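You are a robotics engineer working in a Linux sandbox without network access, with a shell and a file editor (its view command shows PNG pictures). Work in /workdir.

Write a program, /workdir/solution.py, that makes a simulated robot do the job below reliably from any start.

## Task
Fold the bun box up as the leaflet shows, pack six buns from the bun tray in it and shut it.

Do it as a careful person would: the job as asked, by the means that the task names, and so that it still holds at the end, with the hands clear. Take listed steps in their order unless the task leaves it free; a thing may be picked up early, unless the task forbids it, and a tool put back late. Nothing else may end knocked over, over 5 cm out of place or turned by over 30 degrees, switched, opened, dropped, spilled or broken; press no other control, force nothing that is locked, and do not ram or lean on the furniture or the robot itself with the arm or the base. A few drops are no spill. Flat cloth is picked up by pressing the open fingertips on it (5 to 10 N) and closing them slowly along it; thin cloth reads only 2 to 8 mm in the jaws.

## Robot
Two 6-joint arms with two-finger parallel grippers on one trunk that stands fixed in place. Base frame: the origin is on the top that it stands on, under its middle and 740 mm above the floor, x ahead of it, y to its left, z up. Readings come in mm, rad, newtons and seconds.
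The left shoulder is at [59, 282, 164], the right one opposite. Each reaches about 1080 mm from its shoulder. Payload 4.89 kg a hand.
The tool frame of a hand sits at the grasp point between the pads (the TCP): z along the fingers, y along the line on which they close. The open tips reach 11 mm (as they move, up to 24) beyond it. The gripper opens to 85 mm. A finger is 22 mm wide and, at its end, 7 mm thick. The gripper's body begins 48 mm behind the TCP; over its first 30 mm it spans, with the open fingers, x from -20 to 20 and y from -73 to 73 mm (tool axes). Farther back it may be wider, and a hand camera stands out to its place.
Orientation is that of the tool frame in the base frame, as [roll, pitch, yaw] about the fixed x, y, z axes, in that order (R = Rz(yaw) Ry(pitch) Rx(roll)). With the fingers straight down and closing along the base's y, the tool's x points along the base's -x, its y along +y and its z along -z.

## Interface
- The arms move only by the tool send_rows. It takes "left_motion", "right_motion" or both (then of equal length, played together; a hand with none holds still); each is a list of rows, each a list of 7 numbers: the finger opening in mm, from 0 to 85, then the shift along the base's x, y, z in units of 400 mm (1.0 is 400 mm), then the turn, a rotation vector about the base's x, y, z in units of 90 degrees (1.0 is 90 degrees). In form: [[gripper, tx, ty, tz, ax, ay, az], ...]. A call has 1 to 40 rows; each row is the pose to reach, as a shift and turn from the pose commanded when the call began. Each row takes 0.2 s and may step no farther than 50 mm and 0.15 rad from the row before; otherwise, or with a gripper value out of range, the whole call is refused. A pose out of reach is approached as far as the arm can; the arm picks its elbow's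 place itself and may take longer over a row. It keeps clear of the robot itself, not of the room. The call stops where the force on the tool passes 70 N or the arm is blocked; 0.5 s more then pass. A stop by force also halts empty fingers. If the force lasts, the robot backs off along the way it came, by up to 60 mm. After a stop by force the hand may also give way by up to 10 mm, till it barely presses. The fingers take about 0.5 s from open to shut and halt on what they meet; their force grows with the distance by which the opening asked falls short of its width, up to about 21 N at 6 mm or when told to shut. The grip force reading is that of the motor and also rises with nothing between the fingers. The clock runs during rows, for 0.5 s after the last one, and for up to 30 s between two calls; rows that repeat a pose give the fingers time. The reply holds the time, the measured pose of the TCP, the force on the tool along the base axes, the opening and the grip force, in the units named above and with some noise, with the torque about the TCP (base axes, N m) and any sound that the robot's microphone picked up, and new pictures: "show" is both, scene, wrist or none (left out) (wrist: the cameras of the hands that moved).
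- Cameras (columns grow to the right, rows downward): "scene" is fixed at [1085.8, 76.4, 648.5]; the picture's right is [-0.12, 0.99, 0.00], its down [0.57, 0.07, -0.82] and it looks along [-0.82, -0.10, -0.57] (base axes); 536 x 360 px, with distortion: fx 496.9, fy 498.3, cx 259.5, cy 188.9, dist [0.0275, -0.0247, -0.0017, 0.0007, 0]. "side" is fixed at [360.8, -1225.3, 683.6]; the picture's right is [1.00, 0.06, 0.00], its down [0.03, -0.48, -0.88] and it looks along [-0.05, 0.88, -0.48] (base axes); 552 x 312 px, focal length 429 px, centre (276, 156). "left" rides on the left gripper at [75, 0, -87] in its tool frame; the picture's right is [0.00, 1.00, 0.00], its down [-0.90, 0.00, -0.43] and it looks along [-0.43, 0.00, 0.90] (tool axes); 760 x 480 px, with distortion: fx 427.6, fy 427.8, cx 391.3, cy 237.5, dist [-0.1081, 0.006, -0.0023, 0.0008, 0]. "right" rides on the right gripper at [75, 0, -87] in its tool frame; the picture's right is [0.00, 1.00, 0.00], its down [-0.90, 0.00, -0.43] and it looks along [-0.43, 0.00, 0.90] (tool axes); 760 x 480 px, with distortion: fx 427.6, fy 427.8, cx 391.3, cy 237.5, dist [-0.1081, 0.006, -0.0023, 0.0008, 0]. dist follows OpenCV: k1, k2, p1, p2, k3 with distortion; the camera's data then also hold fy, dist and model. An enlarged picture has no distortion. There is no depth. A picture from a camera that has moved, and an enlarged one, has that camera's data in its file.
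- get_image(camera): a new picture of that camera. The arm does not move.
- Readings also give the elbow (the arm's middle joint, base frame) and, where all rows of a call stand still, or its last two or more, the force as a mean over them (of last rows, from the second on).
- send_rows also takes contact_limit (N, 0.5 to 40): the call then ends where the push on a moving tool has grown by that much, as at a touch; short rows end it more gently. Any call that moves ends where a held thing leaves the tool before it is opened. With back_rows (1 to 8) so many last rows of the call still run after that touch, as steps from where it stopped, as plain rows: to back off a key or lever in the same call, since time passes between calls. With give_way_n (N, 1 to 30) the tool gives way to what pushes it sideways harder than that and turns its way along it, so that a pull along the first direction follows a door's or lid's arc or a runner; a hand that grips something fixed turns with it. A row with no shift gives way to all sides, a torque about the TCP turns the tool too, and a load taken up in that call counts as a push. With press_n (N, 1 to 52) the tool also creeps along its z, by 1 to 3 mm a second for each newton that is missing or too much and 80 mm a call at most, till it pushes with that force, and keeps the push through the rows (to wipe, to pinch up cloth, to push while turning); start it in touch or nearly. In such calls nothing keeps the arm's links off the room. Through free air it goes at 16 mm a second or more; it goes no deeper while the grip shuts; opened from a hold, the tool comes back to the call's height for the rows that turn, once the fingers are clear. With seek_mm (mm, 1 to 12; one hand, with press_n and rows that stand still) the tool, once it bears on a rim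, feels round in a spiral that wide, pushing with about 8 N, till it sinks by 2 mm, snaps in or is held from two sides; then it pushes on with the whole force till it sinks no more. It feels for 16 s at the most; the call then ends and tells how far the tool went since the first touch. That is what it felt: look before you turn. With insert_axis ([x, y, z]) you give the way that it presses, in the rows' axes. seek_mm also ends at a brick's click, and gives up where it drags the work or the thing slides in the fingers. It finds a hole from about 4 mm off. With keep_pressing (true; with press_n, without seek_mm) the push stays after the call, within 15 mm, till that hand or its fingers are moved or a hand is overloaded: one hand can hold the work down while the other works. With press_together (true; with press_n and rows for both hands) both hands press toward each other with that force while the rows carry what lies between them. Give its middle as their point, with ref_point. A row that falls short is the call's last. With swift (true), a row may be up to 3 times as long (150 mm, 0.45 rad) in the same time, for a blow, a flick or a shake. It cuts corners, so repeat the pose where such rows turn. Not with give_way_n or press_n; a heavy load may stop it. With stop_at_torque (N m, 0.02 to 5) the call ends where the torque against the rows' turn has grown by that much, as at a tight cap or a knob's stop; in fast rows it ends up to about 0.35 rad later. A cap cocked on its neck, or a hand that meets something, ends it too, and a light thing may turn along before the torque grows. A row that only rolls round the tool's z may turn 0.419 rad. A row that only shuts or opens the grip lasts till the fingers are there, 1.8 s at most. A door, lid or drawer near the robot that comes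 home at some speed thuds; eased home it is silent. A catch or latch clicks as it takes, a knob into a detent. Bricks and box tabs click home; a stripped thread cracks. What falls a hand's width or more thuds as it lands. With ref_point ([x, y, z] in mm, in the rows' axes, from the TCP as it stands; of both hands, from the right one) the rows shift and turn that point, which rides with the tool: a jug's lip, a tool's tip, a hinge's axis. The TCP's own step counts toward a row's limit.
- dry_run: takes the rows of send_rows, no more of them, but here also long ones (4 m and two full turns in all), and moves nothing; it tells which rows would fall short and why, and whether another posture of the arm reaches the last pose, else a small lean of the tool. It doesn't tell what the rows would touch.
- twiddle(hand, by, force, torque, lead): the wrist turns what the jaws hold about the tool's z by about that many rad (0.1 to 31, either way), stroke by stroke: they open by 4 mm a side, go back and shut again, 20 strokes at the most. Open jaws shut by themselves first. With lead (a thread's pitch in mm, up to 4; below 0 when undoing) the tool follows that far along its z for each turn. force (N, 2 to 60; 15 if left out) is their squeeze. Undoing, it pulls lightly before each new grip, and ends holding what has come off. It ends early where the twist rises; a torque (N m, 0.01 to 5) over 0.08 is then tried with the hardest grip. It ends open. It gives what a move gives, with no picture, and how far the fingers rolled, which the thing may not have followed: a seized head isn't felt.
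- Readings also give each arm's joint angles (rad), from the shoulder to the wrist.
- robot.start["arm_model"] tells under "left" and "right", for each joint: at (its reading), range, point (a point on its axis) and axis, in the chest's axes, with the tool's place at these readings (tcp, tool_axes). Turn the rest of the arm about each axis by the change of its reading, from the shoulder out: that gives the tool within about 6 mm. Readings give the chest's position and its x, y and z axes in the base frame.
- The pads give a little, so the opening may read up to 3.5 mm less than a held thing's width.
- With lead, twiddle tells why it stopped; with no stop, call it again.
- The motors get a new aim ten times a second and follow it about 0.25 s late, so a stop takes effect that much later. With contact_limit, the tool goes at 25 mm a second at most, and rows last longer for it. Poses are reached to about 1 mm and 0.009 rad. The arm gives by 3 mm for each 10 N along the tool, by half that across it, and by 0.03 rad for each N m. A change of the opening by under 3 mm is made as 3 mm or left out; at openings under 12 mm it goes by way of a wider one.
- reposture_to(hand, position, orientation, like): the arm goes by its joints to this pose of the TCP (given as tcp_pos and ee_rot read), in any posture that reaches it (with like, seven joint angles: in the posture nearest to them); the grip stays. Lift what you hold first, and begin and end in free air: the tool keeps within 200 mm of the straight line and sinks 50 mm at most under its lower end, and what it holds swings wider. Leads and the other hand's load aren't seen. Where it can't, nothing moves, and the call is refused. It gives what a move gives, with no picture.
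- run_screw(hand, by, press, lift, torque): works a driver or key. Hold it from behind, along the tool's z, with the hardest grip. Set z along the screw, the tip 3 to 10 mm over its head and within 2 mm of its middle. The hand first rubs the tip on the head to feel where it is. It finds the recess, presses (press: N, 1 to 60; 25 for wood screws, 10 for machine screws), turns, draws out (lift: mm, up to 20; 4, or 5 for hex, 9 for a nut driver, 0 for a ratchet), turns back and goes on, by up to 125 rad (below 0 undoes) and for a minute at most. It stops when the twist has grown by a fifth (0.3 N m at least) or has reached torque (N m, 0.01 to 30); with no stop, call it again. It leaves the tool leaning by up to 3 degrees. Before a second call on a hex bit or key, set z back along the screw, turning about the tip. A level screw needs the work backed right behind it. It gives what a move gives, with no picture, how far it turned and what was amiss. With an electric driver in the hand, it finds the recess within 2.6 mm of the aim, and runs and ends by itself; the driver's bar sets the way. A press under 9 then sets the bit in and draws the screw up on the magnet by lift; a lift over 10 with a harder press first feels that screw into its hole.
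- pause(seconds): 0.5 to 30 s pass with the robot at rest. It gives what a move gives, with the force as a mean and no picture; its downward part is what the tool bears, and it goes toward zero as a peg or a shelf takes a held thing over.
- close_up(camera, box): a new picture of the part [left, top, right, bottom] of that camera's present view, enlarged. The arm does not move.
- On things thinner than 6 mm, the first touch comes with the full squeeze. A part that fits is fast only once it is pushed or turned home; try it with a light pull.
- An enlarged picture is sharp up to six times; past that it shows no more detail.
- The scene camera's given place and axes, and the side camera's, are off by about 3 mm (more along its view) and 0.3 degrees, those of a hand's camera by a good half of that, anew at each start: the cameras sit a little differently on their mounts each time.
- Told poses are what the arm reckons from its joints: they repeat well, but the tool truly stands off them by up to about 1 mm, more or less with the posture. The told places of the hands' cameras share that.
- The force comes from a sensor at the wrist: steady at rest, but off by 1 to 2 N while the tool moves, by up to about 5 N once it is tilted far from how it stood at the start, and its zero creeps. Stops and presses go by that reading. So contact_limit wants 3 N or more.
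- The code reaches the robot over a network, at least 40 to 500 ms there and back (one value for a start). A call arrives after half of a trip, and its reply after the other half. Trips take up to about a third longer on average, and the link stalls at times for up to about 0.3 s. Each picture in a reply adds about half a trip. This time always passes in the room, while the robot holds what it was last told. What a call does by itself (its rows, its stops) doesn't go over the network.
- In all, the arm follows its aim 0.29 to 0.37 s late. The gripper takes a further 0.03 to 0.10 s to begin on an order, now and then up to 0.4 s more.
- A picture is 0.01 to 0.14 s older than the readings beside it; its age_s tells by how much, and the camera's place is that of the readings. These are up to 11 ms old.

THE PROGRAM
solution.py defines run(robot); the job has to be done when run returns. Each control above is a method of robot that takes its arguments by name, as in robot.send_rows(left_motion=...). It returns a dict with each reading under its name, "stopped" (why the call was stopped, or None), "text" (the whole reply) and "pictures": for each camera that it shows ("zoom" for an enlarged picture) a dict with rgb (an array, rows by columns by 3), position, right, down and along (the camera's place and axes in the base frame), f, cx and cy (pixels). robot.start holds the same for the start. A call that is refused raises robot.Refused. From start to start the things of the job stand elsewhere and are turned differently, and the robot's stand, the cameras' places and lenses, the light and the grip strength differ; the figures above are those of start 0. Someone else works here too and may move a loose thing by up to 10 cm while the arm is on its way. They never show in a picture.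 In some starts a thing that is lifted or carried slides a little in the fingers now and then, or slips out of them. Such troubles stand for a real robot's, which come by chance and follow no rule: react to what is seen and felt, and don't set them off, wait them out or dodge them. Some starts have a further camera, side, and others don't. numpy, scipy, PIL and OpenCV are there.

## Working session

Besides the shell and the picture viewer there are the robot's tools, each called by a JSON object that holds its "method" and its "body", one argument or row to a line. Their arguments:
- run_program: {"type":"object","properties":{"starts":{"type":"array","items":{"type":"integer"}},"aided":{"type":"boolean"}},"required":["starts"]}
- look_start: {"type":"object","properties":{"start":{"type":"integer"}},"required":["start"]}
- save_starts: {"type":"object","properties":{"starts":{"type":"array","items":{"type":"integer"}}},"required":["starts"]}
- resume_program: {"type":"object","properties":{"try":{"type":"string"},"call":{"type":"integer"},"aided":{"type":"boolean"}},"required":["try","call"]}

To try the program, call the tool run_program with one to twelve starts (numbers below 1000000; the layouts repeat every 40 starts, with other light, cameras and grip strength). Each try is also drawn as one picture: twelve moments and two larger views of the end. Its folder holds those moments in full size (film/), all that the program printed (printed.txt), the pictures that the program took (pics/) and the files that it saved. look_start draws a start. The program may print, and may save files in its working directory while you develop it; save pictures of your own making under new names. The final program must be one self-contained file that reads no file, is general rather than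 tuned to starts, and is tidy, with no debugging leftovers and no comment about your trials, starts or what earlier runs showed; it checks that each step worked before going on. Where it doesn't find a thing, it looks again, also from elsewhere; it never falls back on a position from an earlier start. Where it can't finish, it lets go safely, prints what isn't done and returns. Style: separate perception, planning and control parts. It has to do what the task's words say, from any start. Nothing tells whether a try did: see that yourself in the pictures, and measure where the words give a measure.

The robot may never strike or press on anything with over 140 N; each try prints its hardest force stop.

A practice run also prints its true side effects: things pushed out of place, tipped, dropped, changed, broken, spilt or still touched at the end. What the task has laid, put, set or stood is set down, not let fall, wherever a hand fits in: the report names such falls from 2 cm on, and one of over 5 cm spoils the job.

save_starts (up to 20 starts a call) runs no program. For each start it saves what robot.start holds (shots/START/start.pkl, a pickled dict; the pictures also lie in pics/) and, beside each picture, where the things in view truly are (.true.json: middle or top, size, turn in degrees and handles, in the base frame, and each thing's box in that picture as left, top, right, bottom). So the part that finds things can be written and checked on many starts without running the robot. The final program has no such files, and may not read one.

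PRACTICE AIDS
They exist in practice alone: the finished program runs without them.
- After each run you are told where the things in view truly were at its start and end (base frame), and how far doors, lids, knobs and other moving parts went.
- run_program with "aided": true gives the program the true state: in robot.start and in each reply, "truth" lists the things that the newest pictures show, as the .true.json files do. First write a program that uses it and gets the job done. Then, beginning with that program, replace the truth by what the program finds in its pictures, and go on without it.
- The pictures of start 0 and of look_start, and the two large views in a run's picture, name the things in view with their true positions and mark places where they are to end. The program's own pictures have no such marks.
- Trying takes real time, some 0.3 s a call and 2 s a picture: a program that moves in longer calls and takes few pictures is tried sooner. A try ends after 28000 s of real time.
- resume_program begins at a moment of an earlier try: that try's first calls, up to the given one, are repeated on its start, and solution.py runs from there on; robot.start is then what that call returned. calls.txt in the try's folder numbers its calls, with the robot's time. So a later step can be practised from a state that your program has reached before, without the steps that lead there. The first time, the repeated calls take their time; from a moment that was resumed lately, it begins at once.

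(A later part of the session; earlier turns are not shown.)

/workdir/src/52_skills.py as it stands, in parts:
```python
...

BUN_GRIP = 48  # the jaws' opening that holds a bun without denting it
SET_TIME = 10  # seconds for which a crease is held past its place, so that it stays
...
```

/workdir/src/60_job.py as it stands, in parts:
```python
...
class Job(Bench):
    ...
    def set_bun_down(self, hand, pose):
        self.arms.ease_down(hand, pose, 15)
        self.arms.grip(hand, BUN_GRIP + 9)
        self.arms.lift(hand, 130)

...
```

```bash
cd /workdir && cat src/42_ways.py; cat dev/trace.py; cat sum lg
```

```text
# ---------------------------------------------------------------- planning: the ways of the hands
# Each class below is one way for a hand to do one step, in the box frame. Its `poses` mark out
# the room that the hand needs; the first of them hovers over the start.

HOVER = 175
STANDING = {'wall': 91, 'ear': 86, 'wing': 92, 'flap': 54}


def hover(pose, height=HOVER):
    return pose._replace(p=vec(*pose.p[:2], max(height, pose.p[2])))


def leaning(toward, degrees):
    """The way that the fingers point when the hand leans toward a side."""
    return DOWN * cos(degrees) - toward * sin(degrees)


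class Way:
    poses = None
    cost = 0
    holding = 28  # newtons with which the other hand has to press the box down
    alone = 0  # how many of the poses come before the other hand joins in
    bears = np.zeros((1, 3))  # points that need the table under them
    line = None  # a point on the line along which the hand pushes, and the line's normal
    touch = None  # where the fingertip comes down, and the card's edge beside it

    def beside(self, hold):
        """How far the push passes by the place at which the other hand holds."""
        return abs((hold.point - self.line[0]) @ self.line[1]) if self.line else 0


class Swing(Way):
    """A shut fingertip bears on the free edge of a flat panel and swings it round its crease."""

    def __init__(self, name, radius, peak, offset, closing, lean):
        self.out, self.radius, self.peak = PANELS[name].out, radius, peak
        along = np.cross(UP, self.out)
        self.crease = self.out * PANELS[name].hinge + offset + 1.3 * UP
        self.R = tool_axes(leaning(along, lean), turn(UP, closing) @ along)
        deep, wide = (11, 7) if closing % 180 == 0 else (7, 11)
        self.corner = (self.R[:, 2] * tip_reach(0) - self.out * deep
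                       + np.sign(lean) * wide * leaning(along, lean - 90))
        edge = self.crease + self.out * radius
        self.start = self.bearing(edge + 8 * self.out + 4 * UP)
        self.poses = stack([hover(self.start), self.start, self.at(60, radius),
                            self.at(peak, radius), hover(self.at(100, radius + 12))])
        self.cost = 3 * abs(lean) + 25 * (closing % 180 > 0)
        self.bears, self.line = self.crease[None], (self.crease, along)
        self.touch = (edge + (8 + deep) * self.out, edge)

    def bearing(self, point):
        """The pose with the fingertip's leading lower corner at a point."""
        return Pose(point - self.corner, self.R, 0)

    def at(self, angle, radius):
        return self.bearing(self.crease + radius * (self.out * cos(angle) + UP * sin(angle))
                            + 1.3 * (self.out * sin(angle) - UP * cos(angle)))


class FrontSwing(Swing):
    """The front wall is swung up and its top rolled over; the jaws then pinch the inner wall in."""

    TUCK = ((-5, 38, -82), (-5, 38, -82), (5, 38, -82), (12, 39, -81), (20, 40, -79), (30, 42, -77),
            (38, 43, -76.5), (45, 44, -76.5), (52, 48, -76.5), (61, 54, -76.5), (61, 54, -76.5))
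    holding = 40

    def __init__(self, offset, closing):
        super().__init__('front', 105.5, 90, offset, closing, 0)
        self.cost, self.x = 0, offset[0]
        self.poses = stack([hover(self.start), self.start, self.at(50, 105), self.at(90, 105),
                            self.rolled_over(80), self.jaws(-82, -29, 57), self.jaws(-77, -39, 5),
                            hover(self.jaws(-83, -58, 5))])

    def jaws(self, outer, inner, height, gap=None):
        """The pose with the pads at these two places along y."""
        wide = inner - outer
        return Pose(vec(self.x, (outer + inner) / 2, height + tip_reach(wide)), self.R,
                    wide if gap is None else gap)

    def raised(self, angle):
        return shifted(self.at(angle, 105.5 - angle / 45), 2.5 * Y)

    def rolled_over(self, angle, gap=0):
        radius = 52 - angle / 22.5
        inner = -78.5 + radius * sin(angle) - 1.5 * cos(angle)
        return self.jaws(inner - gap, inner, 52.5 + radius * cos(angle) + 1.5 * sin(angle))

    def tucked(self, angle, radius, outer):
        """One finger outside the front wall, the other on the inner wall, which hangs at this angle."""
        return self.jaws(outer, -67 + radius * cos(angle) + 1.5 * sin(angle),
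                         52.5 - radius * sin(angle) + 1.5 * cos(angle))


class BackSwing(Swing):
    """A fingertip that leans back bears on the flap, and swings the lid and the back wall up as one."""

    def __init__(self, offset, closing):
        super().__init__('back', 197, 109, offset, closing, 0)
        self.R, self.corner = turn(X, -22) @ self.R, turn(X, -22) @ self.corner
        self.start = self.at(3, 228)
        self.poses = stack([hover(self.start), self.start, self.at(3, 197), self.at(45, 195),
                            self.at(80, 194), self.at(109, 193), hover(self.at(52, 222), 260)])
        self.bears = np.array([self.crease, self.crease - 100 * Y])
        self.line = self.touch = None


class EarPush(Way):
    """The side of a shut fingertip turns an ear in, low down and past its place."""

    BEHIND, PEAK, CLEAR = -62, 144, 68

    def __init__(self, sx, sy, flip):
        self.crease, self.out, self.inward = vec(99 * sx, 71 * sy, 9), sy * Y, -sx * X
        self.flip = flip
        self.poses = stack([hover(self.at(self.BEHIND))]
                           + [self.at(angle) for angle in (self.BEHIND, -20, 0, 20, 40, 60, 90, 144)]
                           + [hover(self.at(self.CLEAR))])

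    def behind(self, angle):
        return self.out * sin(angle) - self.inward * cos(angle)

    def at(self, angle):
        normal = self.behind(angle)
        z = unit(DOWN - 0.1 * normal)
        R = tool_axes(z, np.cross(z, self.flip * self.behind(np.clip(angle, -20, 90))))
        beside = CARD / 2 + 11 * abs(normal @ R[:, 0]) + 7 * abs(normal @ R[:, 1])
        return tip_at(self.crease + 38 * self.behind(angle + 90) + beside * normal, R)


class LidPush(Way):
    """The open jaws straddle the lid: the rear finger lays it over, the front one tucks the flap.

    The paths give the inner corners of the front and the rear fingertip as (y, z, y, z).
    """

    DRAW_IN = ((-88, 83, -3, 83), (-78, 79.5, 2, 82), (-68, 77, 6, 81.5), (-58, 73, 8, 80.5))
    DIP = ((-58, 73, 8, 80.5), (-58.5, 67, 7, 74), (-59.5, 61.5, 6, 67), (-59.5, 61.5, 6, 67))
    RELEASE = ((-64, 62, 6, 67), (-69, 63, 6, 67), (-74, 64, 6, 67), (-78.5, 64, 6, 67))
    PRESS = ((-80, 60, 5, 60), (-81, 57, 4, 53), (-81, 57, 4, 53))
    alone = 3

    def __init__(self, flip, folds):
        self.flip, self.wall, self.lid = flip, folds['back'], folds['back'] + folds['lid']
        self.start = shifted(self.laying(self.lid), 28 * Y)
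        pushed = [shifted(self.straddling(*place), -Backstop.AHEAD * Y)
                  for place in (self.DRAW_IN[-1], self.DIP[-1], self.PRESS[-1])]
        self.poses = stack([hover(self.start, 265), self.start, self.laying(125), self.laying(160),
                            *pushed, hover(pushed[-1])])
        self.bears = np.array([(x, y, 0) for x in (-90, 90) for y in (-90, 65)])

    def laying(self, lid):
        """The back wall comes up first, while the lid goes over to this angle from the table."""
        wall = np.interp(lid, (self.lid, min(self.lid + 60, 160)), (self.wall, 90))
        radius = np.interp(lid, (51, 93, 112, 140), (122, 125, 125, 120))
        y = 74 + 50.5 * cos(wall) + radius * cos(lid) + 1.5 * sin(lid)
        z = 1.5 + 50.5 * sin(wall) + radius * sin(lid) - 1.5 * cos(lid)
        return self.straddling(y - 85, z, y, z)

    def straddling(self, *corners):
        front, rear = vec(0, *corners[:2]), vec(0, *corners[2:])
        R = tool_axes(np.cross(rear - front, X), self.flip * (rear - front))
        return tip_at((front + rear) / 2, R, min(85, norm(rear - front)))


class Pack(Way):
    """The jaws set the buns down, with the fingers in the gaps between them."""

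    PLACES = np.array([(x, y, CARD) for y in (32, -23) for x in (-58, 58, 0)], float)

    def __init__(self, closing):
        self.R = tool_axes(DOWN, heading(closing))
        self.poses = stack([hover(around_bun(vec(0, -23, 0), self.R), 130)]
                           + [around_bun(place, self.R) for place in self.PLACES])
        self.bears = np.array([(x, y, 0) for x in (-70, 70) for y in (-45, 55)])


def around_bun(bun, R):
    return tip_at(vec(*bun[:2], 13.5), R, 52)


class Hold(Way):
    """The shut fingertips press a flat panel down on the table."""

    def __init__(self, point, toward, lean, closing):
        self.point = vec(*point, CARD)
        self.down = tip_at(self.point, tool_axes(leaning(heading(toward), lean),
                                                 heading(toward + closing)))
        self.above = shifted(self.down, (5 + 11 * sin(lean)) * UP)
        self.poses = stack([hover(self.down, 125), self.down])
        self.cost, self.bears = abs(lean - 15), self.point[None]


class Pinch(Way):
    """The jaws pinch a standing wall."""

    def __init__(self, point, across, lean, height):
        R = tool_axes(leaning(np.cross(UP, across), lean), across)
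        self.down = tip_at(vec(*point, height), R)._replace(gap=36)
        self.poses = stack([hover(self.down, 125), self.down])
        self.lean, self.cost = lean, 2 * abs(lean)


class Drag(Way):
    """The open fingertips press on the flat blank and take it along."""

    def __init__(self, y, closing):
        self.down = tip_at(vec(0, y, CARD), tool_axes(DOWN, heading(closing)), 60)
        self.poses = stack([hover(self.down, 125), self.down])
        self.lean, self.cost = 0, abs(y - 30) / 2


class LeafletGrip(Way):
    """The jaws pinch the leaflet's top edge; the poses are in the leaflet's frame.

    To keep off the wall the hand slants along the edge, and stands more upright than the board.
    """

    def __init__(self, slant, across, upright, flip):
        along, up = on_leaflet([(sin(slant), -cos(slant)), (0, 1)]) @ turn(X, upright).T
        tip = on_leaflet([(across, LEAFLET_LENGTH - 8 - 18 * cos(slant))])[0]
        self.down = tip_at(tip, tool_axes(along, flip * np.cross(X, up)))._replace(gap=66)
        self.poses = stack([shifted(self.down, 85 * UP), self.down])
        self.slant, self.cost = slant, upright ** 2 / 16 + slant ** 2 / 80 + abs(across) / 20


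class Backstop(Way):
    """The corner of a shut fingertip stands behind the back wall."""

    AHEAD = 16  # the box may slide under the push on its lid; it is pushed on to this far ahead

    def __init__(self, flip, back, lean):
        self.R = turn(X, -back) @ tool_axes(leaning(X, lean), flip * Y)
        self.wall = vec(0, 74 + 7 * cos(back), 41)
        self.poses = stack([hover(self.at(45), 150), self.at(45), self.at(-self.AHEAD)])
        self.cost = abs(lean) + back - 30

    def at(self, behind):
        return tip_at(self.wall + behind * Y, self.R)


class Step:
    """The ways to work and to hold for one step, and which of them go together."""

    def __init__(self, name, works, holds, before, after, between=()):
        self.name, self.works, self.after = name, works, {**before, **after}
        self.points = box_points(before, self.after, *({**before, **shape} for shape in between))
        walls = join(box_capsules(before), box_capsules(self.after))
        self.holds = [hold for hold in holds if not isinstance(hold, Hold)
                      or clearance(hand_capsules(hold.poses), walls).min() > 6]
        if self.holds:
            self.holding = stack([hold.poses for hold in self.holds])
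            self.pairs = [self.partners(work) for work in works]

    def partners(self, work):
        holding = hand_capsules(self.holding)
        apart = [clearance(holding, hand_capsules(Pose(*pose))).min(1) for pose in zip(*work.poses)]
        fits = np.min(apart[work.alone:], 0) > ARMS_APART
        return np.flatnonzero(fits & [work.beside(hold) <= 31 for hold in self.holds])

    def only(self, work, hold):
        step = copy.copy(self)
        step.works = [work]
        if hold:
            step.holds, step.holding, step.pairs = [hold], stack([hold.poses]), [[0]]
        return step


def holds_at(xs, ys):
    return [Hold(point, toward, lean, closing) for point in itertools.product(xs, ys)
            for toward in range(0, 360, 45) for lean in (12, 24, 36)
            for closing in range(0, 360, 90)]


def swings(name, radius, peak, offsets):
    return [Swing(name, radius, peak, offset, closing, lean) for offset in offsets
            for closing in (0, 180) for lean in (0, -18, 18)]


def pinches(walls, height):
    return [Pinch(point, flip * across, lean, height) for point, across in walls
            for flip in (1, -1) for lean in (0, -25, 25)]


def grips_of(folds):
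    """The ways to take the box along."""
    walls = [((99 * sx, 0), X) for side, sx in SIDES.items() if f'{side} wall' in folds]
    walls += [((0, -70.5), Y)] * ('inner' in folds)
    return pinches(walls, 36) or [Drag(y, closing) for y in (-20, 30, 80)
                                  for closing in range(0, 360, 90)]


def make_step(name, folds):
    """The step that folds this panel when the box has these folds."""
    words = name.split()
    sx, kind = SIDES.get(words[0]), words[-1]
    if kind == 'wall':
        ears = {f'{words[0]} {end} ear': -33 for end in ENDS}
        return Step(name, swings(name, 50.5, 160, [y * Y for y in (0, -35, 35)]),
                    holds_at((-55 * sx, -30 * sx), (-30, 0, 30)), folds,
                    {name: STANDING[kind], **ears}, [{name: 10}, {name: 50}])
    if kind == 'ear':
        return Step(name, [EarPush(sx, ENDS[words[1]], flip) for flip in (1, -1)],
                    holds_at((-50 * sx, 0, 50 * sx), (-40, 30, 100)), folds, {name: STANDING[kind]})
    if kind == 'front':
        return Step(name, [FrontSwing(x * X, closing) for x in (0, -15, 15) for closing in (90, 270)],
                    holds_at((-30, 0, 30), (25, 35)), folds,
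                    {'front': 90, 'rim': 85, 'inner': 95}, [{name: 5}, {name: 50}])
    if kind == 'wing':
        return Step(name, swings(name, 44, 155, [y * Y for y in (205, 220)]),
                    holds_at((-50 * sx, -25 * sx), (180, 200, 220)), folds,
                    {name: STANDING[kind]}, [{name: 10}])
    if kind == 'flap':
        return Step(name, swings(name, 42, 106, [x * X for x in (0, -35, 35)]),
                    holds_at((-30, 0, 30), (160, 175)), folds, {name: STANDING[kind]}, [{name: 10}])
    if kind == 'back':
        return Step(name, [BackSwing(x * X, closing) for x in (0, -30, 30) for closing in (0, 180)],
                    pinches([((x, -70.5), Y) for x in (0, -45, 45)], 28), folds,
                    {'back': 44, 'lid': 9}, [{name: 5}, {name: 25}])
    if kind == 'bun':
        return Step(name, [Pack(closing) for closing in range(45, 360, 90)], [], folds, {})
    return Step(name, [LidPush(flip, folds) for flip in (1, -1)],
                [Backstop(flip, back, lean) for flip in (1, -1) for back in (30, 42)
                 for lean in (0, -25, 25)], folds, {'back': 89, 'lid': 90, 'flap': 88})


# ======== development tracing
import time, builtins, pickle, traceback
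_t0 = time.time(); _DRY = 1
_log = open('log.txt', 'w')
_N = {'calls': 0, 'clock': 0, 'job': None, 'truth': {}, 'looks': 0, 'pics': []}
def print(*a): builtins.print(f"[{_N['calls']}|{_N['clock']:.0f}|{time.time()-_t0:.0f}]", *a, file=_log, flush=True)
np.set_printoptions(precision=1, suppress=True, linewidth=250)
class _Robot:
    def __init__(s, robot): s.r = robot; s.start = robot.start; s.Refused = robot.Refused
    def __getattr__(s, name):
        def call(**k):
            _N['calls'] += name != 'dry_run' or _DRY
            r = getattr(s.r, name)(**k); _N['clock'] = r.get('clock', _N['clock'])
            for t in r.get('truth', []): _N['truth'][t['name'] if t['name'] != 'bun' else ('bun', len(_N['truth']))] = t
            if name == 'dry_run' and 'short' in r['text']: print('DRY', r['text'][:250])
            if name == 'get_image': _N['pics'].append((k['camera'], r['pictures'][k['camera']]))
            if name == 'send_rows':
                h = 'left' if 'left_motion' in k else 'right'
                extra = [l for l in r['text'].split('\n') if l and not l.startswith(('left_', 'right_', 'chest', 'clock', 'left joints', 'right joints', 'stopped', 'stops so'))]
                who = [f.name for f in traceback.extract_stack()[:-1] if f.name not in ('call', 'move', 'fly', '<lambda>', 'run', '<module>', 'w')][-2:]
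                p = vec(*r[h+'_tcp_pos']); j = _N['job']
                loc = to_local(j.spot, p) if j and j.spot is not None else p
                print('  ', '/'.join(who), h[0], len(k[h+'_motion']), loc, 'F', r[h+'_force'], 'O', r[other(h)+'_force'], 'g', r[h+'_finger_gap'], r[h+'_finger_force'], (r['stopped'] or '').replace('the force on the tool changed by as much as was asked', 'TOUCH').split(';')[0], ' | '.join(extra)[:250])
            return r
        return call
def _wrap(owner, name, before=None, after=None):
    f = getattr(owner, name) if not isinstance(owner, dict) else owner[name]
    def w(*a, **k):
        if before: before(*a, **k)
        t = time.time(); r = f(*a, **k)
        if after: after(r, time.time()-t, *a, **k)
        return r
    owner.__setitem__(name, w) if isinstance(owner, dict) else setattr(owner, name, w)
def _short(n): return n[8:].replace('left', 'l').replace('right', 'r').replace(' lid ', ' ').replace('front ear', 'fe').replace('back ear', 'be')
def _views0(arms, *a): _N['truth'] = {}; _N['pics'] = []
def _views1(r, t, arms, *a):
    j = _N['job']; _N['looks'] += 1
    pics = {c: {**p, 'rgb': cv2.imencode('.png', p['rgb'])[1]} for c, p in _N['pics']}
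    pickle.dump(dict(pics=pics, poses={h: tuple(arms.measured(h)) for h in HANDS}, truth=list(_N['truth'].values()), spot=j.spot, folds=j.folds, filled=j.filled, call=_N['calls']), open(f"look{_N['looks']:03d}.pkl", 'wb'))
_wrap(Arms, 'views', _views0, _views1)
def _fit(f, t, views, spot, folds, *a):
    b = _N['truth'].get('bun box'); e = ''
    if b: d = f.spot - (*b['centre'][:2], b['yaw']); d[2] = wrap(d[2]); e = f"ERR {d} tilt {b['tilt']}"
    print(f"look{_N['looks']} fit", f.spot, f'share {f.share:.2f} sd {f.error:.1f}', e, f'{t:.1f}s', {_short(n): t['now'] for n, t in _N['truth'].items() if 'now' in t and n.startswith('bun box') and abs(t['now']) > .5})
_wrap(globals(), 'fit_box', None, _fit)
_wrap(globals(), 'shows_rather', None, lambda r, t, *a: print(f'rather {r:.2f}'))
def _plans(r, t, *a): print('PLANNED', len(r), r and not r[-1].then.stages, f'cost {sum(x.choice.cost for x in r):.0f} {t:.0f}s')
_wrap(Planner, 'plan', None, _plans)
_wrap(Job, 'carry', lambda j, hand, grip, path: print('CARRY', hand, type(grip).__name__, grip.lean, path[0], path[-1]))
def _plan(c, t, *a):
    lean = lambda w: round(float(np.degrees(np.arccos(min(1, -w.poses.R[1][2, 2])))))
    print('PLAN', c.step.name, c.hand, f'cost {c.cost:.0f} lean {lean(c.work)}', c.hold and (c.hold.poses.p[1], lean(c.hold)), c.spot)
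_wrap(Job, 'get_ready', None, _plan)
def _state(j, *a):
    r = j.room; L = lambda v: np.round(v, 1).tolist()
    print('STATE', repr(dict(call=_N['calls'], spot=L(j.spot), folds={k: float(v) for k, v in j.folds.items()}, done=j.done, filled=sorted(j.filled), room=[L(r.edge), L(r.leaflet), L(r.tray), L(r.buns), L(r.home)], rest={h: [np.round(v, 4).tolist() for v in p] for h, p in j.rest.items()})))
for _n in ('next_step', 'slide_leaflet', 'tidy_up'): _wrap(Job, _n, _state)
_wrap(globals(), 'search_leaflet', None, lambda r, t, *a: print('LEAFLET', r[0], f'{r[1]:.1f} {t:.1f}s'))
_wrap(globals(), 'search_table_edge', None, lambda r, t, *a: print('EDGE', r[0], f'{r[1]:.1f} {t:.1f}s'))
_wrap(globals(), 'search_tray', None, lambda r, t, *a: print('TRAY', r[0], np.round(r[1] * 100), _N['truth'].get('bun tray', {}).get('centre'), _N['truth'].get('bun tray', {}).get('yaw')))
_wrap(Job, 'reach_for_leaflet', None, lambda r, t, j, goal: print('LGRIP', r[0], r[1].slant, r[1].down.p, r[1].down.R[:, 2] * 100, r[1].cost, j.room.leaflet, goal))
def _buns(r, t, *a):
    T = [vec(*v['centre']) for k, v in _N['truth'].items() if k[0] == 'bun']
    print('BUNS', len(r), 'of', len(T), [(np.round(b[:2]).tolist(), T and round(float(min(norm(b[:2] - x[:2]) for x in T)), 1)) for b in r])
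_wrap(globals(), 'find_buns', None, _buns)
_REF = []
def _learn(c, b):
    print('LEARN', b)
    if b.bodies:
        m = distances(*b.bodies) - Caution().to_arm; i = np.unravel_index(m.argmin(), m.shape); print('   nearest', i, round(float(m.min())))
        _REF.append((str(b), [tuple(x) for x in b.bodies])); pickle.dump(_REF, open('refusals.pkl', 'wb'))
_wrap(Caution, 'learn', _learn)
def _init(r, t, j, robot):
    _N['job'] = j
    S = globals().get('RESUME')
    if S:
        _N['calls'] = S['call']; j.spot = vec(*S['spot']); j.folds, j.done, j.filled = S['folds'], S['done'], set(S['filled'])
        edge, leaflet, tray, buns, home = S['room']
        j.room = Room(vec(*edge), vec(*leaflet), vec(*tray), [vec(*v) for v in buns], j.caution, None if home == leaflet else vec(*home))
        j.rest = {h: Pose(np.array(p), np.array(R), g) for h, (p, R, g) in S['rest'].items()}
_wrap(Job, '__init__', None, _init)
_run = run
def run(robot):
    try: _run(_Robot(robot))
    except Exception: print(traceback.format_exc())
    print('END')
#!/usr/bin/env python3
"""./sum RUN : digest of each start's log"""
import sys,glob,re,itertools
for d in sorted(glob.glob(f'/workdir/runs/{sys.argv[1]}*')):
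    L=open(d+'/log.txt').read().split('\n');out=[]
    for l in L:
        m=re.match(r'\[(\d+)\|(\d+)\|(\d+)\] (.*)',l);c,t=(m[1],m[4]) if m else ('',l)
        if t.startswith('PLAN '):
            n=re.match(r'PLAN (.*) (left|right) cost',t)
            out.append((c,''.join(w[0] for w in n[1].split())+(n[1][-3] if 'wing' in n[1] else n[1][1] if ' ' not in n[1] else '')+n[2][0].upper()))
        elif t.startswith('CARRY'): out.append(('','>'+t[6]))
        elif t.startswith('LGRIP'): out.append((c,'LEAF'))
        elif re.match('Trying|Giving|Not tid|Not done|DRY|.*Error|  File',t): out.append((c,'['+t.replace('Trying again: ','').replace('the ','').split('. Not done')[0][:90]+']'))
    s=[]
    for n,g in itertools.groupby(out,key=lambda x:x[1]):
        g=list(g);s.append(n+(f'x{len(g)}' if len(g)>1 else '')+('@'+g[0][0] if g[0][0] and (n[0] in '[L' or n[:2] in('ba','bu','li') or len(sys.argv)>2) else ''))
    print('==',d.split('/')[-1][4:],L[-2][:25],' '.join(s)[:900])
#!/usr/bin/env python3
"""./lg RUN_startN FROM TO : log lines of these calls"""
import sys,re
a,b=int(sys.argv[2]),int(sys.argv[3])
for l in open(f'/workdir/runs/{sys.argv[1]}/log.txt'):
    m=re.match(r'\[(\d+)\|(\d+)\|(\d+)\] +(.*)',l)
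    if m and a<=int(m[1])<=b and 'STATE' not in l and (len(sys.argv)<5 or re.search(sys.argv[4],l)):
        t=re.sub(r' +',' ',m[4]).replace(', ',',').replace('[ ','[').replace(' ]',']').replace("'",'')
        t=re.sub(r'stopped in row (\d+) \(\w+ hand\)',r'r\1',t);t=re.sub(r' O \[[^]]*\]',lambda o:'' if max(map(lambda x:abs(float(x)),o[0][4:-1].split(',')))<3 else ' O'+str([round(float(x)) for x in o[0][4:-1].split(',')]).replace(' ',''),t)
        print(m[1],re.sub(r'^\w+/','',t)[:230])
```

```bash
cd /workdir && sed -i 's/^BUN_GRIP = 48 /BUN_GRIP = 47 /' src/52_skills.py && sed -i 's/BUN_GRIP + 9)/BUN_GRIP + 10)/' src/60_job.py && ./mkd && ./lg 058_start247 515 552 | cut -c1-200; echo; ./lg 058_start254 482 512 | cut -c1-200
```

```text
515 travel l 7 [-99.2 -0.2 124.4] F [0.6,0.3,0.3] g 35.9 0.0 
517 travel r 22 [-50.8 477.2 329.6] F [0.1,-0.8,-1.1] g 0.0 17.8 
520 look60 fit [347.8 -105.8 82.] share 0.95 sd 2.5 ERR [-1.2 0.2 0.] tilt 0 0.3s {l side: 90.0,l fe: 89.6,l be: 86.7,l wing: 92.2,wall top: 86.7,inner wall: 92.5,front wall: 89.4,back wall: 44.6}
521 lower l 5 [-98.6 -0.1 59.9] F [0.9,0.0,0.2] g 35.9 0.1 
522 grip l 3 [-98.6 -0.1 60.2] F [0.6,-0.1,1.1] g 3.0 19.8 
523 carry l 5 [-81.4 51.2 60.3] F [1.4,0.7,-0.4] g 3.3 19.6 
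524 grip l 3 [-81.3 51.1 60.3] F [1.0,0.1,-0.5] g 35.9 0.1 
525 lift l 4 [-81.7 51.3 126.1] F [0.3,0.1,-0.7] g 35.9 0.0 
528 look61 fit [299.8 -80.6 81.9] share 0.92 sd 2.7 ERR [-1.2 0.4 -0.1] tilt 0 0.3s {l side: 89.7,l be: 86.4,l fe: 89.6,l wing: 92.1,wall top: 86.6,inner wall: 92.6,front wall: 89.4,back wall: 44.3}
528 PLAN lid left cost 126 lean 0 (array([0. ,137.1,61.8]),30) [298.9 -81.3 82.4]
530 travel l 17 [-0.2 170.7 264.5] F [1.0,-0.2,-0.9] g 85.1 0.0 
532 travel r 21 [-69. 588.9 220.3] F [0.0,-0.6,-1.0] g 0.0 18.0 
535 look62 fit [301.3 -82.9 81.9] share 0.97 sd 3.0 ERR [0.3 -1.9 -0.1] tilt 0 0.3s {lid flap: 52.6,lid: 9.0,r wing: 92.5,l wing: 92.1,back wall: 44.3,r be: 86.6,l be: 86.4}
537 lower l 7 [0.2 170.1 143.2] F [0.9,-0.2,0.7] g 85.1 0.1 
538 lay_lid l 40 [0.4 -80.7 105.5] F [0.1,-0.2,1.6] g 85.1 0.0 
539 shut r 26 [2.3 139.2 150.5] F [-0.1,-0.8,-0.6] g 0.0 17.9 
540 lower r 6 [-0.3 136.7 62.] F [-0.5,-0.4,-0.5] g 0.0 18.0 
541 back_up r 4 [0.2 96.6 61.3] F [-0.5,-0.7,-0.7] g 0.0 18.2 
542 back_up r 6 [-0.1 84.6 61.4] F [-1.9,-0.4,-0.1] g 0.0 18.1 
543 back_up l 3 [0.6 -88.2 105.5] F [0.2,0.0,0.8] g 85.1 0.3 
544 back_up r 4 [0.4 76.8 61.8] F [-2.1,-0.6,-0.4] g 0.0 18.1 
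545 back_up l 3 [0.2 -95.6 105.5] F [-1.4,0.4,0.7] g 85.1 0.2 
546 straddle l 30 [0.1 -42.7 94.] F [5.6,0.0,1.3] O[-5,0,0] g 68.1 2.4 
547 straddle l 10 [0.1 -44.3 83.8] F [4.4,-0.1,5.1] O[-4,0,0] g 68.1 4.3 
548 straddle l 8 [-0.4 -50.6 80.7] F [-3.2,-0.1,12.4] g 85.5 0.6 
549 straddle l 3 [-0.4 -50.5 81.2] F [-8.3,2.2,26.5] g 85.5 0.5 
549 Trying again: the lid does not go down.
550 grip l 3 [-0.4 -50.5 81.1] F [-8.5,2.1,26.5] g 85.5 0.6 
551 lift l 3 [0.1 -52.3 119.4] F [-0.1,0.7,-0.2] g 85.1 0.2 
552 lift r 4 [0. 76.5 129.8] F [0.1,-0.2,-0.6] g 0.0 18.3 

482 lift l 5 [-0.1 -23.2 129.6] F [-0.7,-0.1,0.7] g 57.4 0.0 
484 travel l 5 [-30.5 -33.1 240.6] F [-0.4,-0.4,0.6] g 85.1 0.1 
487 look57 fit [166.9 -184.7 -106.9] share 0.92 sd 2.0 ERR [-3.1 0.3 0.1] tilt 0 0.2s {wall top: 87.7,inner wall: 91.5,front wall: 89.4,l fe: 89.6,l side: 90.3,l wing: 92.6,lid flap: 54.4,r fe: 89.6}
487 BUNS 6 of 18 [([153.0,-121.0],10.8),([209.0,-141.0],7.1),([195.0,-195.0],4.1),([141.0,-177.0],6.4),([125.0,-233.0],4.5),([179.0,-251.0],2.2)]
487 PLAN lid right cost 34 lean 0 (array([0. ,137.1,61.8]),30) [168. -181.9 -107.1]
489 travel l 19 [-296.4 158.5 221.] F [-0.6,-0.6,1.2] g 0.0 23.1 
491 travel l 3 [-312.3 162.8 220.] F [-1.0,-0.5,1.0] g 0.0 23.2 
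493 travel r 27 [-0.5 170.6 265.1] F [-0.5,-0.7,-0.4] g 84.7 0.1 
496 look58 fit [167.4 -186.9 -107.1] share 0.92 sd 3.0 ERR [-2.6 -1.9 -0.1] tilt 0 0.2s {lid flap: 54.4,lid: 9.3,r wing: 92.7,l wing: 92.6,back wall: 45.0,l be: 87.0,r be: 87.7}
498 lower r 7 [0.2 170.5 143.7] F [0.9,-0.9,0.1] g 84.7 0.1 
499 lay_lid r 40 [0. -81. 105.1] F [0.4,-1.8,1.2] g 85.1 0.9 
500 shut l 11 [-2.4 135.6 149.8] F [-1.6,2.1,1.9] g 0.0 22.9 
501 lower l 6 [0.6 137.6 62.1] F [-2.4,1.6,2.2] g 0.0 23.3 
502 back_up l 4 [-0.1 96.7 61.6] F [-2.0,1.8,1.3] g 0.0 23.5 
503 back_up l 6 [-0.6 84.6 62.3] F [-0.7,0.8,1.6] g 0.0 23.2 
504 back_up r 3 [0.7 -88.1 104.8] F [1.1,-1.0,0.4] g 85.1 1.0 
505 back_up l 4 [-0.4 76.7 61.7] F [0.2,2.1,1.0] g 0.0 23.2 
506 back_up r 3 [0.3 -95.8 105.3] F [1.4,-1.0,1.3] g 85.1 0.5 
507 straddle r 30 [0.3 -43.5 94.1] F [-4.2,0.2,0.8] g 67.7 2.3 
508 straddle r 10 [0. -43.4 83.7] F [-3.6,-0.2,5.5] g 68.5 6.0 
509 straddle r 8 [-0.3 -49.4 81.] F [4.8,-3.9,13.3] g 85.5 1.7 
510 straddle r 3 [-0.3 -47.7 80.6] F [7.8,-7.8,25.7] g 85.8 1.4 
510 Trying again: the lid does not go down.
511 grip r 3 [-1.3 -49.3 79.7] F [6.5,-5.5,24.0] g 87.0 3.2 
512 lift r 3 [0.5 -52.9 120.2] F [0.6,0.0,-0.1] g 85.1 0.4 
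```

```bash
cd /workdir && ./lg 058_start247 553 620 'lid|flap|straddle|back_up|fit|Try' | cut -c1-260; echo; ./lg 058_start254 513 640 'lid|flap|straddle|back_up|fit|Try' | cut -c1-260
```

```text
555 look63 fit [324. -87.2 81.9] share 0.60 sd 8.4 ERR [0. -3.2 -0.1] tilt 0 0.2s {lid flap: 59.9,lid: 56.1,wall top: 86.7,inner wall: 92.5,front wall: 89.4,back wall: 84.2,l wing: 92.1,r wing: 92.5}
555 look63 fit [324.3 -86.6 81.9] share 0.68 sd 5.7 ERR [0.3 -2.6 -0.1] tilt 0 0.2s {lid flap: 59.9,lid: 56.1,wall top: 86.7,inner wall: 92.5,front wall: 89.4,back wall: 84.2,l wing: 92.1,r wing: 92.5}
555 look63 fit [324.8 -86.7 81.9] share 0.67 sd 4.8 ERR [0.8 -2.7 -0.1] tilt 0 0.2s {lid flap: 59.9,lid: 56.1,wall top: 86.7,inner wall: 92.5,front wall: 89.4,back wall: 84.2,l wing: 92.1,r wing: 92.5}
555 look63 fit [319.6 -86.9 82.1] share 0.50 sd 12.5 ERR [-4.4 -2.9 0.1] tilt 0 0.2s {lid flap: 59.9,lid: 56.1,wall top: 86.7,inner wall: 92.5,front wall: 89.4,back wall: 84.2,l wing: 92.1,r wing: 92.5}
555 look63 fit [319.6 -86.9 82.1] share 0.56 sd 12.5 ERR [-4.4 -2.9 0.1] tilt 0 0.2s {lid flap: 59.9,lid: 56.1,wall top: 86.7,inner wall: 92.5,front wall: 89.4,back wall: 84.2,l wing: 92.1,r wing: 92.5}
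562 look64 fit [325. -80.3 80.5] share 0.72 sd 3.0 ERR [0. -0.3 -0.5] tilt 0 0.3s {lid flap: 59.2,l wing: 92.1,lid: 41.4,r wing: 92.4,l be: 86.8,l side: 89.7,wall top: 86.7,back wall: 49.4}
562 look64 fit [326. -80.2 80.5] share 0.68 sd 2.8 ERR [1. -0.2 -0.5] tilt 0 0.3s {lid flap: 59.2,l wing: 92.1,lid: 41.4,r wing: 92.4,l be: 86.8,l side: 89.7,wall top: 86.7,back wall: 49.4}
562 look64 fit [323.8 -80.4 80.6] share 0.85 sd 3.0 ERR [-1.2 -0.4 -0.4] tilt 0 0.3s {lid flap: 59.2,l wing: 92.1,lid: 41.4,r wing: 92.4,l be: 86.8,l side: 89.7,wall top: 86.7,back wall: 49.4}
562 look64 fit [324.9 -79.4 80.6] share 0.95 sd 2.7 ERR [-0.1 0.6 -0.4] tilt 0 0.3s {lid flap: 59.2,l wing: 92.1,lid: 41.4,r wing: 92.4,l be: 86.8,l side: 89.7,wall top: 86.7,back wall: 49.4}
562 look64 fit [326.2 -80.3 80.6] share 0.71 sd 2.9 ERR [1.2 -0.3 -0.4] tilt 0 0.3s {lid flap: 59.2,l wing: 92.1,lid: 41.4,r wing: 92.4,l be: 86.8,l side: 89.7,wall top: 86.7,back wall: 49.4}
562 PLAN lid left cost 37 lean 0 (array([0. ,137.1,61.8]),30) [324.9 -79.4 80.6]
571 look65 fit [322.2 -79.9 80.5] share 0.97 sd 3.3 ERR [-2.8 0.1 -0.5] tilt 0 0.3s {lid flap: 59.2,lid: 41.4,r wing: 92.4,l wing: 92.1,back wall: 49.4,r be: 87.0,l be: 86.8,wall top: 86.7}
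574 lay_lid l 40 [0.2 -80.9 105.] F [0.3,0.1,0.7] g 85.1 0.0 
577 back_up r 4 [0.1 97. 61.5] F [-0.4,-0.6,-0.3] g 0.0 19.9 
578 back_up r 6 [-0.3 84. 61.9] F [-2.2,-0.1,-0.1] g 0.0 20.0 
579 back_up l 3 [0.6 -88.7 105.6] F [-0.5,0.3,0.4] g 85.1 0.3 
580 back_up r 4 [0.3 76.6 62.1] F [-1.8,0.2,-0.5] g 0.0 20.0 
581 back_up l 3 [-0. -96.1 105.7] F [0.1,-0.4,0.5] g 85.1 0.4 
582 straddle l 30 [0.1 -43.2 94.3] F [4.3,0.0,1.2] O[-4,0,0] g 68.1 2.4 
583 straddle l 10 [0.5 -45.2 82.9] F [4.5,-0.2,3.5] O[-4,0,-1] g 67.7 3.5 
584 straddle l 8 [0.5 -51.5 77.2] F [-1.5,-0.3,2.7] g 85.1 0.2 
585 straddle l 3 [0.2 -52.7 71.2] F [0.3,1.1,2.4] g 85.1 0.3 
586 straddle l 3 [0.3 -53.1 66.1] F [0.0,0.0,1.9] g 85.1 0.5 
587 straddle l 1 [0.3 -53. 66.1] F [-0.3,-0.2,1.6] g 85.1 0.2 
589 press_lid l 5 [0.3 -53. 79.6] F [0.6,-0.4,-0.7] g 85.1 0.0 
595 look66 fit [342.7 -83.6 80.6] share 0.97 sd 1.9 ERR [-0.3 0.4 -0.4] tilt 0 0.2s {wall top: 86.6,lid: 93.0,back wall: 87.6,lid flap: 86.8,inner wall: 92.5,front wall: 89.4,r be: 89.5,l be: 89.5}
595 look66 fit [342.3 -83.2 80.7] share 0.92 sd 2.0 ERR [-0.7 0.8 -0.3] tilt 0 0.2s {wall top: 86.6,lid: 93.0,back wall: 87.6,lid flap: 86.8,inner wall: 92.5,front wall: 89.4,r be: 89.5,l be: 89.5}
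595 look66 fit [342.1 -87.2 80.6] share 0.65 sd 8.3 ERR [-0.9 -3.2 -0.4] tilt 0 0.2s {wall top: 86.6,lid: 93.0,back wall: 87.6,lid flap: 86.8,inner wall: 92.5,front wall: 89.4,r be: 89.5,l be: 89.5}
595 look66 fit [342.7 -83.4 80.7] share 0.68 sd 3.3 ERR [-0.3 0.6 -0.3] tilt 0 0.3s {wall top: 86.6,lid: 93.0,back wall: 87.6,lid flap: 86.8,inner wall: 92.5,front wall: 89.4,r be: 89.5,l be: 89.5}
595 look66 fit [343.2 -84.2 80.7] share 0.81 sd 2.8 ERR [0.2 -0.2 -0.3] tilt 0 0.3s {wall top: 86.6,lid: 93.0,back wall: 87.6,lid flap: 86.8,inner wall: 92.5,front wall: 89.4,r be: 89.5,l be: 89.5}
602 travel r 40 [-148.8 402.2 322.7] F [0.7,-0.5,-0.8] g 66.2 0.1 
604 travel r 25 [108. 699.3 347.4] F [-0.5,0.0,-1.4] g 66.2 0.0 
606 take_edge r 18 [108. 699.2 267.9] F [-0.9,0.6,-1.3] g 66.2 0.1 r18: TOUCH 
608 Trying again: a finger met the leaflet.

516 look59 fit [144.6 -180.4 -105.7] share 0.51 sd 10.9 ERR [0.6 -3.4 0.3] tilt 0 0.4s {lid flap: 61.0,lid: 58.4,wall top: 87.7,inner wall: 91.5,front wall: 89.4,back wall: 81.7,r wing: 92.7,l wing: 92.6}
516 look59 fit [145.7 -175.9 -105.7] share 0.66 sd 2.9 ERR [1.7 1.1 0.3] tilt 0 0.5s {lid flap: 61.0,lid: 58.4,wall top: 87.7,inner wall: 91.5,front wall: 89.4,back wall: 81.7,r wing: 92.7,l wing: 92.6}
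516 look59 fit [144.3 -180.7 -105.8] share 0.68 sd 11.1 ERR [0.3 -3.7 0.2] tilt 0 0.2s {lid flap: 61.0,lid: 58.4,wall top: 87.7,inner wall: 91.5,front wall: 89.4,back wall: 81.7,r wing: 92.7,l wing: 92.6}
516 look59 fit [143.4 -180.7 -106.1] share 0.52 sd 19.0 ERR [-0.6 -3.7 -0.1] tilt 0 0.2s {lid flap: 61.0,lid: 58.4,wall top: 87.7,inner wall: 91.5,front wall: 89.4,back wall: 81.7,r wing: 92.7,l wing: 92.6}
516 look59 fit [143.1 -180.7 -106.2] share 0.46 sd 19.1 ERR [-0.9 -3.7 -0.2] tilt 0 0.4s {lid flap: 61.0,lid: 58.4,wall top: 87.7,inner wall: 91.5,front wall: 89.4,back wall: 81.7,r wing: 92.7,l wing: 92.6}
521 look60 fit [160.2 -181.4 -105.9] share 0.48 sd 2.2 ERR [16.2 -4.4 0.1] tilt 0 0.3s {lid: 46.2,lid flap: 60.7,r wing: 92.7,l wing: 92.5,back wall: 58.1,r be: 87.8,l be: 87.9,r side: 90.0}
521 look60 fit [160.2 -181.2 -105.9] share 0.45 sd 2.1 ERR [16.2 -4.2 0.1] tilt 0 0.2s {lid: 46.2,lid flap: 60.7,r wing: 92.7,l wing: 92.5,back wall: 58.1,r be: 87.8,l be: 87.9,r side: 90.0}
521 look60 fit [144.5 -176.8 -106.] share 0.68 sd 3.2 ERR [0.5 0.2 0.] tilt 0 0.3s {lid: 46.2,lid flap: 60.7,r wing: 92.7,l wing: 92.5,back wall: 58.1,r be: 87.8,l be: 87.9,r side: 90.0}
521 look60 fit [141.2 -176.2 -105.8] share 0.67 sd 2.8 ERR [-2.8 0.8 0.2] tilt 0 0.4s {lid: 46.2,lid flap: 60.7,r wing: 92.7,l wing: 92.5,back wall: 58.1,r be: 87.8,l be: 87.9,r side: 90.0}
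521 look60 fit [140.9 -176.3 -105.8] share 0.57 sd 2.8 ERR [-3.1 0.7 0.2] tilt 0 0.4s {lid: 46.2,lid flap: 60.7,r wing: 92.7,l wing: 92.5,back wall: 58.1,r be: 87.8,l be: 87.9,r side: 90.0}
528 look61 fit [143.1 -168.1 -102.2] share 0.82 sd 2.4 ERR [-2.9 1.9 -0.2] tilt 0 0.7s {l wing: 92.5,l side: 90.2,lid flap: 61.0,l be: 87.3,l fe: 89.6,lid: 41.7,wall top: 87.7,inner wall: 91.5}
536 look62 fit [169.7 -128.2 -106.8] share 0.92 sd 1.9 ERR [-1.3 0.8 0.2] tilt 0 0.3s {l side: 89.4,l wing: 86.9,l fe: 89.6,l be: 85.8,wall top: 87.7,inner wall: 91.5,front wall: 89.4,lid flap: 60.9}
536 PLAN lid left cost 148 lean 0 (array([0. ,137.1,61.8]),30) [169.5 -126.8 -106.]
543 look63 fit [170.2 -127.3 -106.9] share 0.60 sd 4.1 ERR [-0.8 1.7 0.1] tilt 0 0.4s {lid flap: 60.9,lid: 40.7,r wing: 92.6,l wing: 86.9,wall top: 87.7,l be: 85.8,r be: 87.6,back wall: 39.9}
543 look63 fit [186.9 -133. 253.5] share 0.56 sd 4.7 ERR [15.9 -4. 0.5] tilt 0 0.4s {lid flap: 60.9,lid: 40.7,r wing: 92.6,l wing: 86.9,wall top: 87.7,l be: 85.8,r be: 87.6,back wall: 39.9}
546 lay_lid l 40 [0. -81.1 104.6] F [-0.6,-1.0,1.7] g 85.1 0.2 
549 back_up r 4 [0. 97.2 61.8] F [2.3,-2.1,0.2] g 0.0 23.1 
550 back_up r 6 [-0.6 84.2 61.8] F [3.3,-2.1,0.2] g 0.0 23.5 
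551 back_up l 3 [0.1 -88.5 104.5] F [0.2,0.3,1.3] O[3,-2,1] g 85.1 0.0 
552 back_up r 4 [-0.4 76.2 61.8] F [3.2,-2.5,1.1] g 0.0 23.5 
553 back_up l 3 [-0.2 -97.2 104.3] F [0.0,-0.6,1.0] g 85.1 0.1 
554 straddle l 30 [-0.3 -43.5 92.8] F [-1.0,-0.3,1.0] g 66.2 0.1 
555 straddle l 10 [-0.3 -44. 80.6] F [-0.4,-0.1,1.4] O[3,-2,1] g 66.2 0.1 
556 straddle l 8 [-0.4 -52.8 75.4] F [-0.2,-1.1,0.9] g 85.1 0.1 
557 straddle l 3 [-0.4 -53.6 69.7] F [-0.2,-0.4,1.5] g 85.1 0.1 
558 straddle l 3 [-0.1 -54.1 64.1] F [-0.7,-0.8,2.0] O[3,-2,1] g 85.1 0.0 
559 straddle l 1 [-0.1 -54.2 64.1] F [-0.9,-0.8,1.5] g 85.1 0.2 
561 press_lid l 5 [-0.4 -54.4 78.6] F [-0.7,-0.6,0.5] g 85.1 0.1 
567 look64 fit [140.2 -120. -106.5] share 0.53 sd 3.6 ERR [11.2 -3. 0.5] tilt 0 0.3s {lid: 41.2,lid flap: 60.5,l wing: 86.9,r wing: 92.6,wall top: 87.7,back wall: 50.2,inner wall: 91.5,front wall: 89.4}
567 look64 fit [140. -120.8 -106.7] share 0.48 sd 3.2 ERR [11. -3.8 0.3] tilt 0 0.3s {lid: 41.2,lid flap: 60.5,l wing: 86.9,r wing: 92.6,wall top: 87.7,back wall: 50.2,inner wall: 91.5,front wall: 89.4}
567 look64 fit [140. -120.3 -106.7] share 0.62 sd 3.6 ERR [11. -3.3 0.3] tilt 0 0.3s {lid: 41.2,lid flap: 60.5,l wing: 86.9,r wing: 92.6,wall top: 87.7,back wall: 50.2,inner wall: 91.5,front wall: 89.4}
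567 look64 fit [125.1 -115.5 -106.7] share 0.96 sd 3.4 ERR [-3.9 1.5 0.3] tilt 0 0.3s {lid: 41.2,lid flap: 60.5,l wing: 86.9,r wing: 92.6,wall top: 87.7,back wall: 50.2,inner wall: 91.5,front wall: 89.4}
567 look64 fit [135.3 -118.9 -106.8] share 0.52 sd 13.6 ERR [6.3 -1.9 0.2] tilt 0 0.3s {lid: 41.2,lid flap: 60.5,l wing: 86.9,r wing: 92.6,wall top: 87.7,back wall: 50.2,inner wall: 91.5,front wall: 89.4}
567 Trying again: the lid has not stayed shut.
571 look65 fit [127.9 -116.2 -106.6] share 0.54 sd 4.0 ERR [-1.1 0.8 0.4] tilt 0 0.2s {lid: 41.2,lid flap: 60.5,l wing: 86.9,r wing: 92.6,wall top: 87.7,back wall: 50.2,inner wall: 91.5,front wall: 89.4}
571 look65 fit [127.3 -116.9 -106.7] share 0.49 sd 3.8 ERR [-1.7 0.1 0.3] tilt 0 0.2s {lid: 41.2,lid flap: 60.5,l wing: 86.9,r wing: 92.6,wall top: 87.7,back wall: 50.2,inner wall: 91.5,front wall: 89.4}
571 look65 fit [127.4 -115.7 -106.7] share 0.58 sd 4.0 ERR [-1.6 1.3 0.3] tilt 0 0.2s {lid: 41.2,lid flap: 60.5,l wing: 86.9,r wing: 92.6,wall top: 87.7,back wall: 50.2,inner wall: 91.5,front wall: 89.4}
571 look65 fit [125.1 -115.6 -106.7] share 0.96 sd 3.5 ERR [-3.9 1.4 0.3] tilt 0 0.2s {lid: 41.2,lid flap: 60.5,l wing: 86.9,r wing: 92.6,wall top: 87.7,back wall: 50.2,inner wall: 91.5,front wall: 89.4}
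571 look65 fit [127.5 -116.2 -106.7] share 0.61 sd 4.1 ERR [-1.5 0.8 0.3] tilt 0 0.2s {lid: 41.2,lid flap: 60.5,l wing: 86.9,r wing: 92.6,wall top: 87.7,back wall: 50.2,inner wall: 91.5,front wall: 89.4}
571 PLAN lid right cost 58 lean 0 (array([0. ,137.1,61.8]),30) [125.1 -115.6 -106.7]
578 look66 fit [125.1 -116.8 -106.5] share 0.95 sd 2.4 ERR [-3.9 0.2 0.5] tilt 0 0.3s {lid flap: 60.5,lid: 41.2,r wing: 92.6,l wing: 86.9,back wall: 50.2,l be: 86.6,r be: 87.8}
581 lay_lid r 40 [0.2 -80.7 104.7] F [0.6,-2.0,0.8] g 85.1 0.1 
584 back_up l 4 [-0.2 97. 61.3] F [-1.8,1.1,0.9] g 0.0 23.1 
585 back_up l 6 [-0.1 83.8 61.8] F [-0.7,0.9,1.8] g 0.0 23.4 
586 back_up r 3 [-0.1 -88.6 105.] F [0.2,-1.5,0.9] g 85.1 0.2 
587 back_up l 4 [-0.4 76. 62.1] F [-0.1,1.4,1.9] g 0.0 23.6 
588 back_up r 3 [0.3 -96.3 104.9] F [0.8,-0.8,1.0] g 85.1 0.2 
589 straddle r 30 [0.2 -43.9 94.] F [-3.8,0.1,1.2] g 65.5 2.3 
590 straddle r 10 [-0.5 -44.3 83.6] F [-3.2,0.9,4.5] g 67.3 5.7 
591 straddle r 8 [-0. -52. 77.] F [2.8,-0.3,2.6] g 85.1 1.5 
592 straddle r 3 [-0.2 -52.5 71.4] F [2.1,-1.5,1.5] g 85.1 1.2 
593 straddle r 3 [0.6 -53.9 66.] F [1.0,-1.4,2.9] g 85.1 1.0 
594 straddle r 1 [0.6 -53.8 66.] F [1.0,-1.5,2.8] g 85.1 1.1 
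596 press_lid r 5 [0. -53.7 78.7] F [0.3,-0.9,-0.5] g 84.7 0.1 
602 look67 fit [104.1 -109.4 -106.4] share 0.95 sd 2.0 ERR [-0.9 0.6 0.6] tilt 0 0.3s {wall top: 87.6,lid: 93.1,back wall: 87.6,lid flap: 86.6,inner wall: 91.6,front wall: 89.4,r be: 89.5,l be: 89.5}
602 look67 fit [103.9 -109.9 -106.4] share 0.91 sd 2.0 ERR [-1.1 0.1 0.6] tilt 0 0.3s {wall top: 87.6,lid: 93.1,back wall: 87.6,lid flap: 86.6,inner wall: 91.6,front wall: 89.4,r be: 89.5,l be: 89.5}
602 look67 fit [102.3 -111.1 -106.5] share 0.70 sd 3.1 ERR [-2.7 -1.1 0.5] tilt 0 0.3s {wall top: 87.6,lid: 93.1,back wall: 87.6,lid flap: 86.6,inner wall: 91.6,front wall: 89.4,r be: 89.5,l be: 89.5}
602 look67 fit [102.7 -111.2 -106.5] share 0.70 sd 3.8 ERR [-2.3 -1.2 0.5] tilt 0 0.3s {wall top: 87.6,lid: 93.1,back wall: 87.6,lid flap: 86.6,inner wall: 91.6,front wall: 89.4,r be: 89.5,l be: 89.5}
602 look67 fit [101.9 -109.1 -106.4] share 0.80 sd 2.9 ERR [-3.1 0.9 0.6] tilt 0 0.3s {wall top: 87.6,lid: 93.1,back wall: 87.6,lid flap: 86.6,inner wall: 91.6,front wall: 89.4,r be: 89.5,l be: 89.5}
609 travel r 25 [-80.8 20. 340.1] F [-0.5,0.3,0.1] g 65.5 0.0 
611 travel r 25 [-97.7 -448.3 345.5] F [-0.7,4.0,-0.4] g 65.5 0.0 
613 take_edge r 17 [-97.9 -449.2 270.9] F [-0.3,2.7,-0.1] g 65.5 0.1 r17: TOUCH 
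615 Trying again: a finger met the leaflet.
638 travel r 40 [-36.7 96.9 336.5] F [-0.6,-1.1,0.1] g 66.2 0.0 
640 travel r 40 [124.3 -273.9 290.] F [-0.1,-0.5,-0.3] g 66.2 0.1 
```

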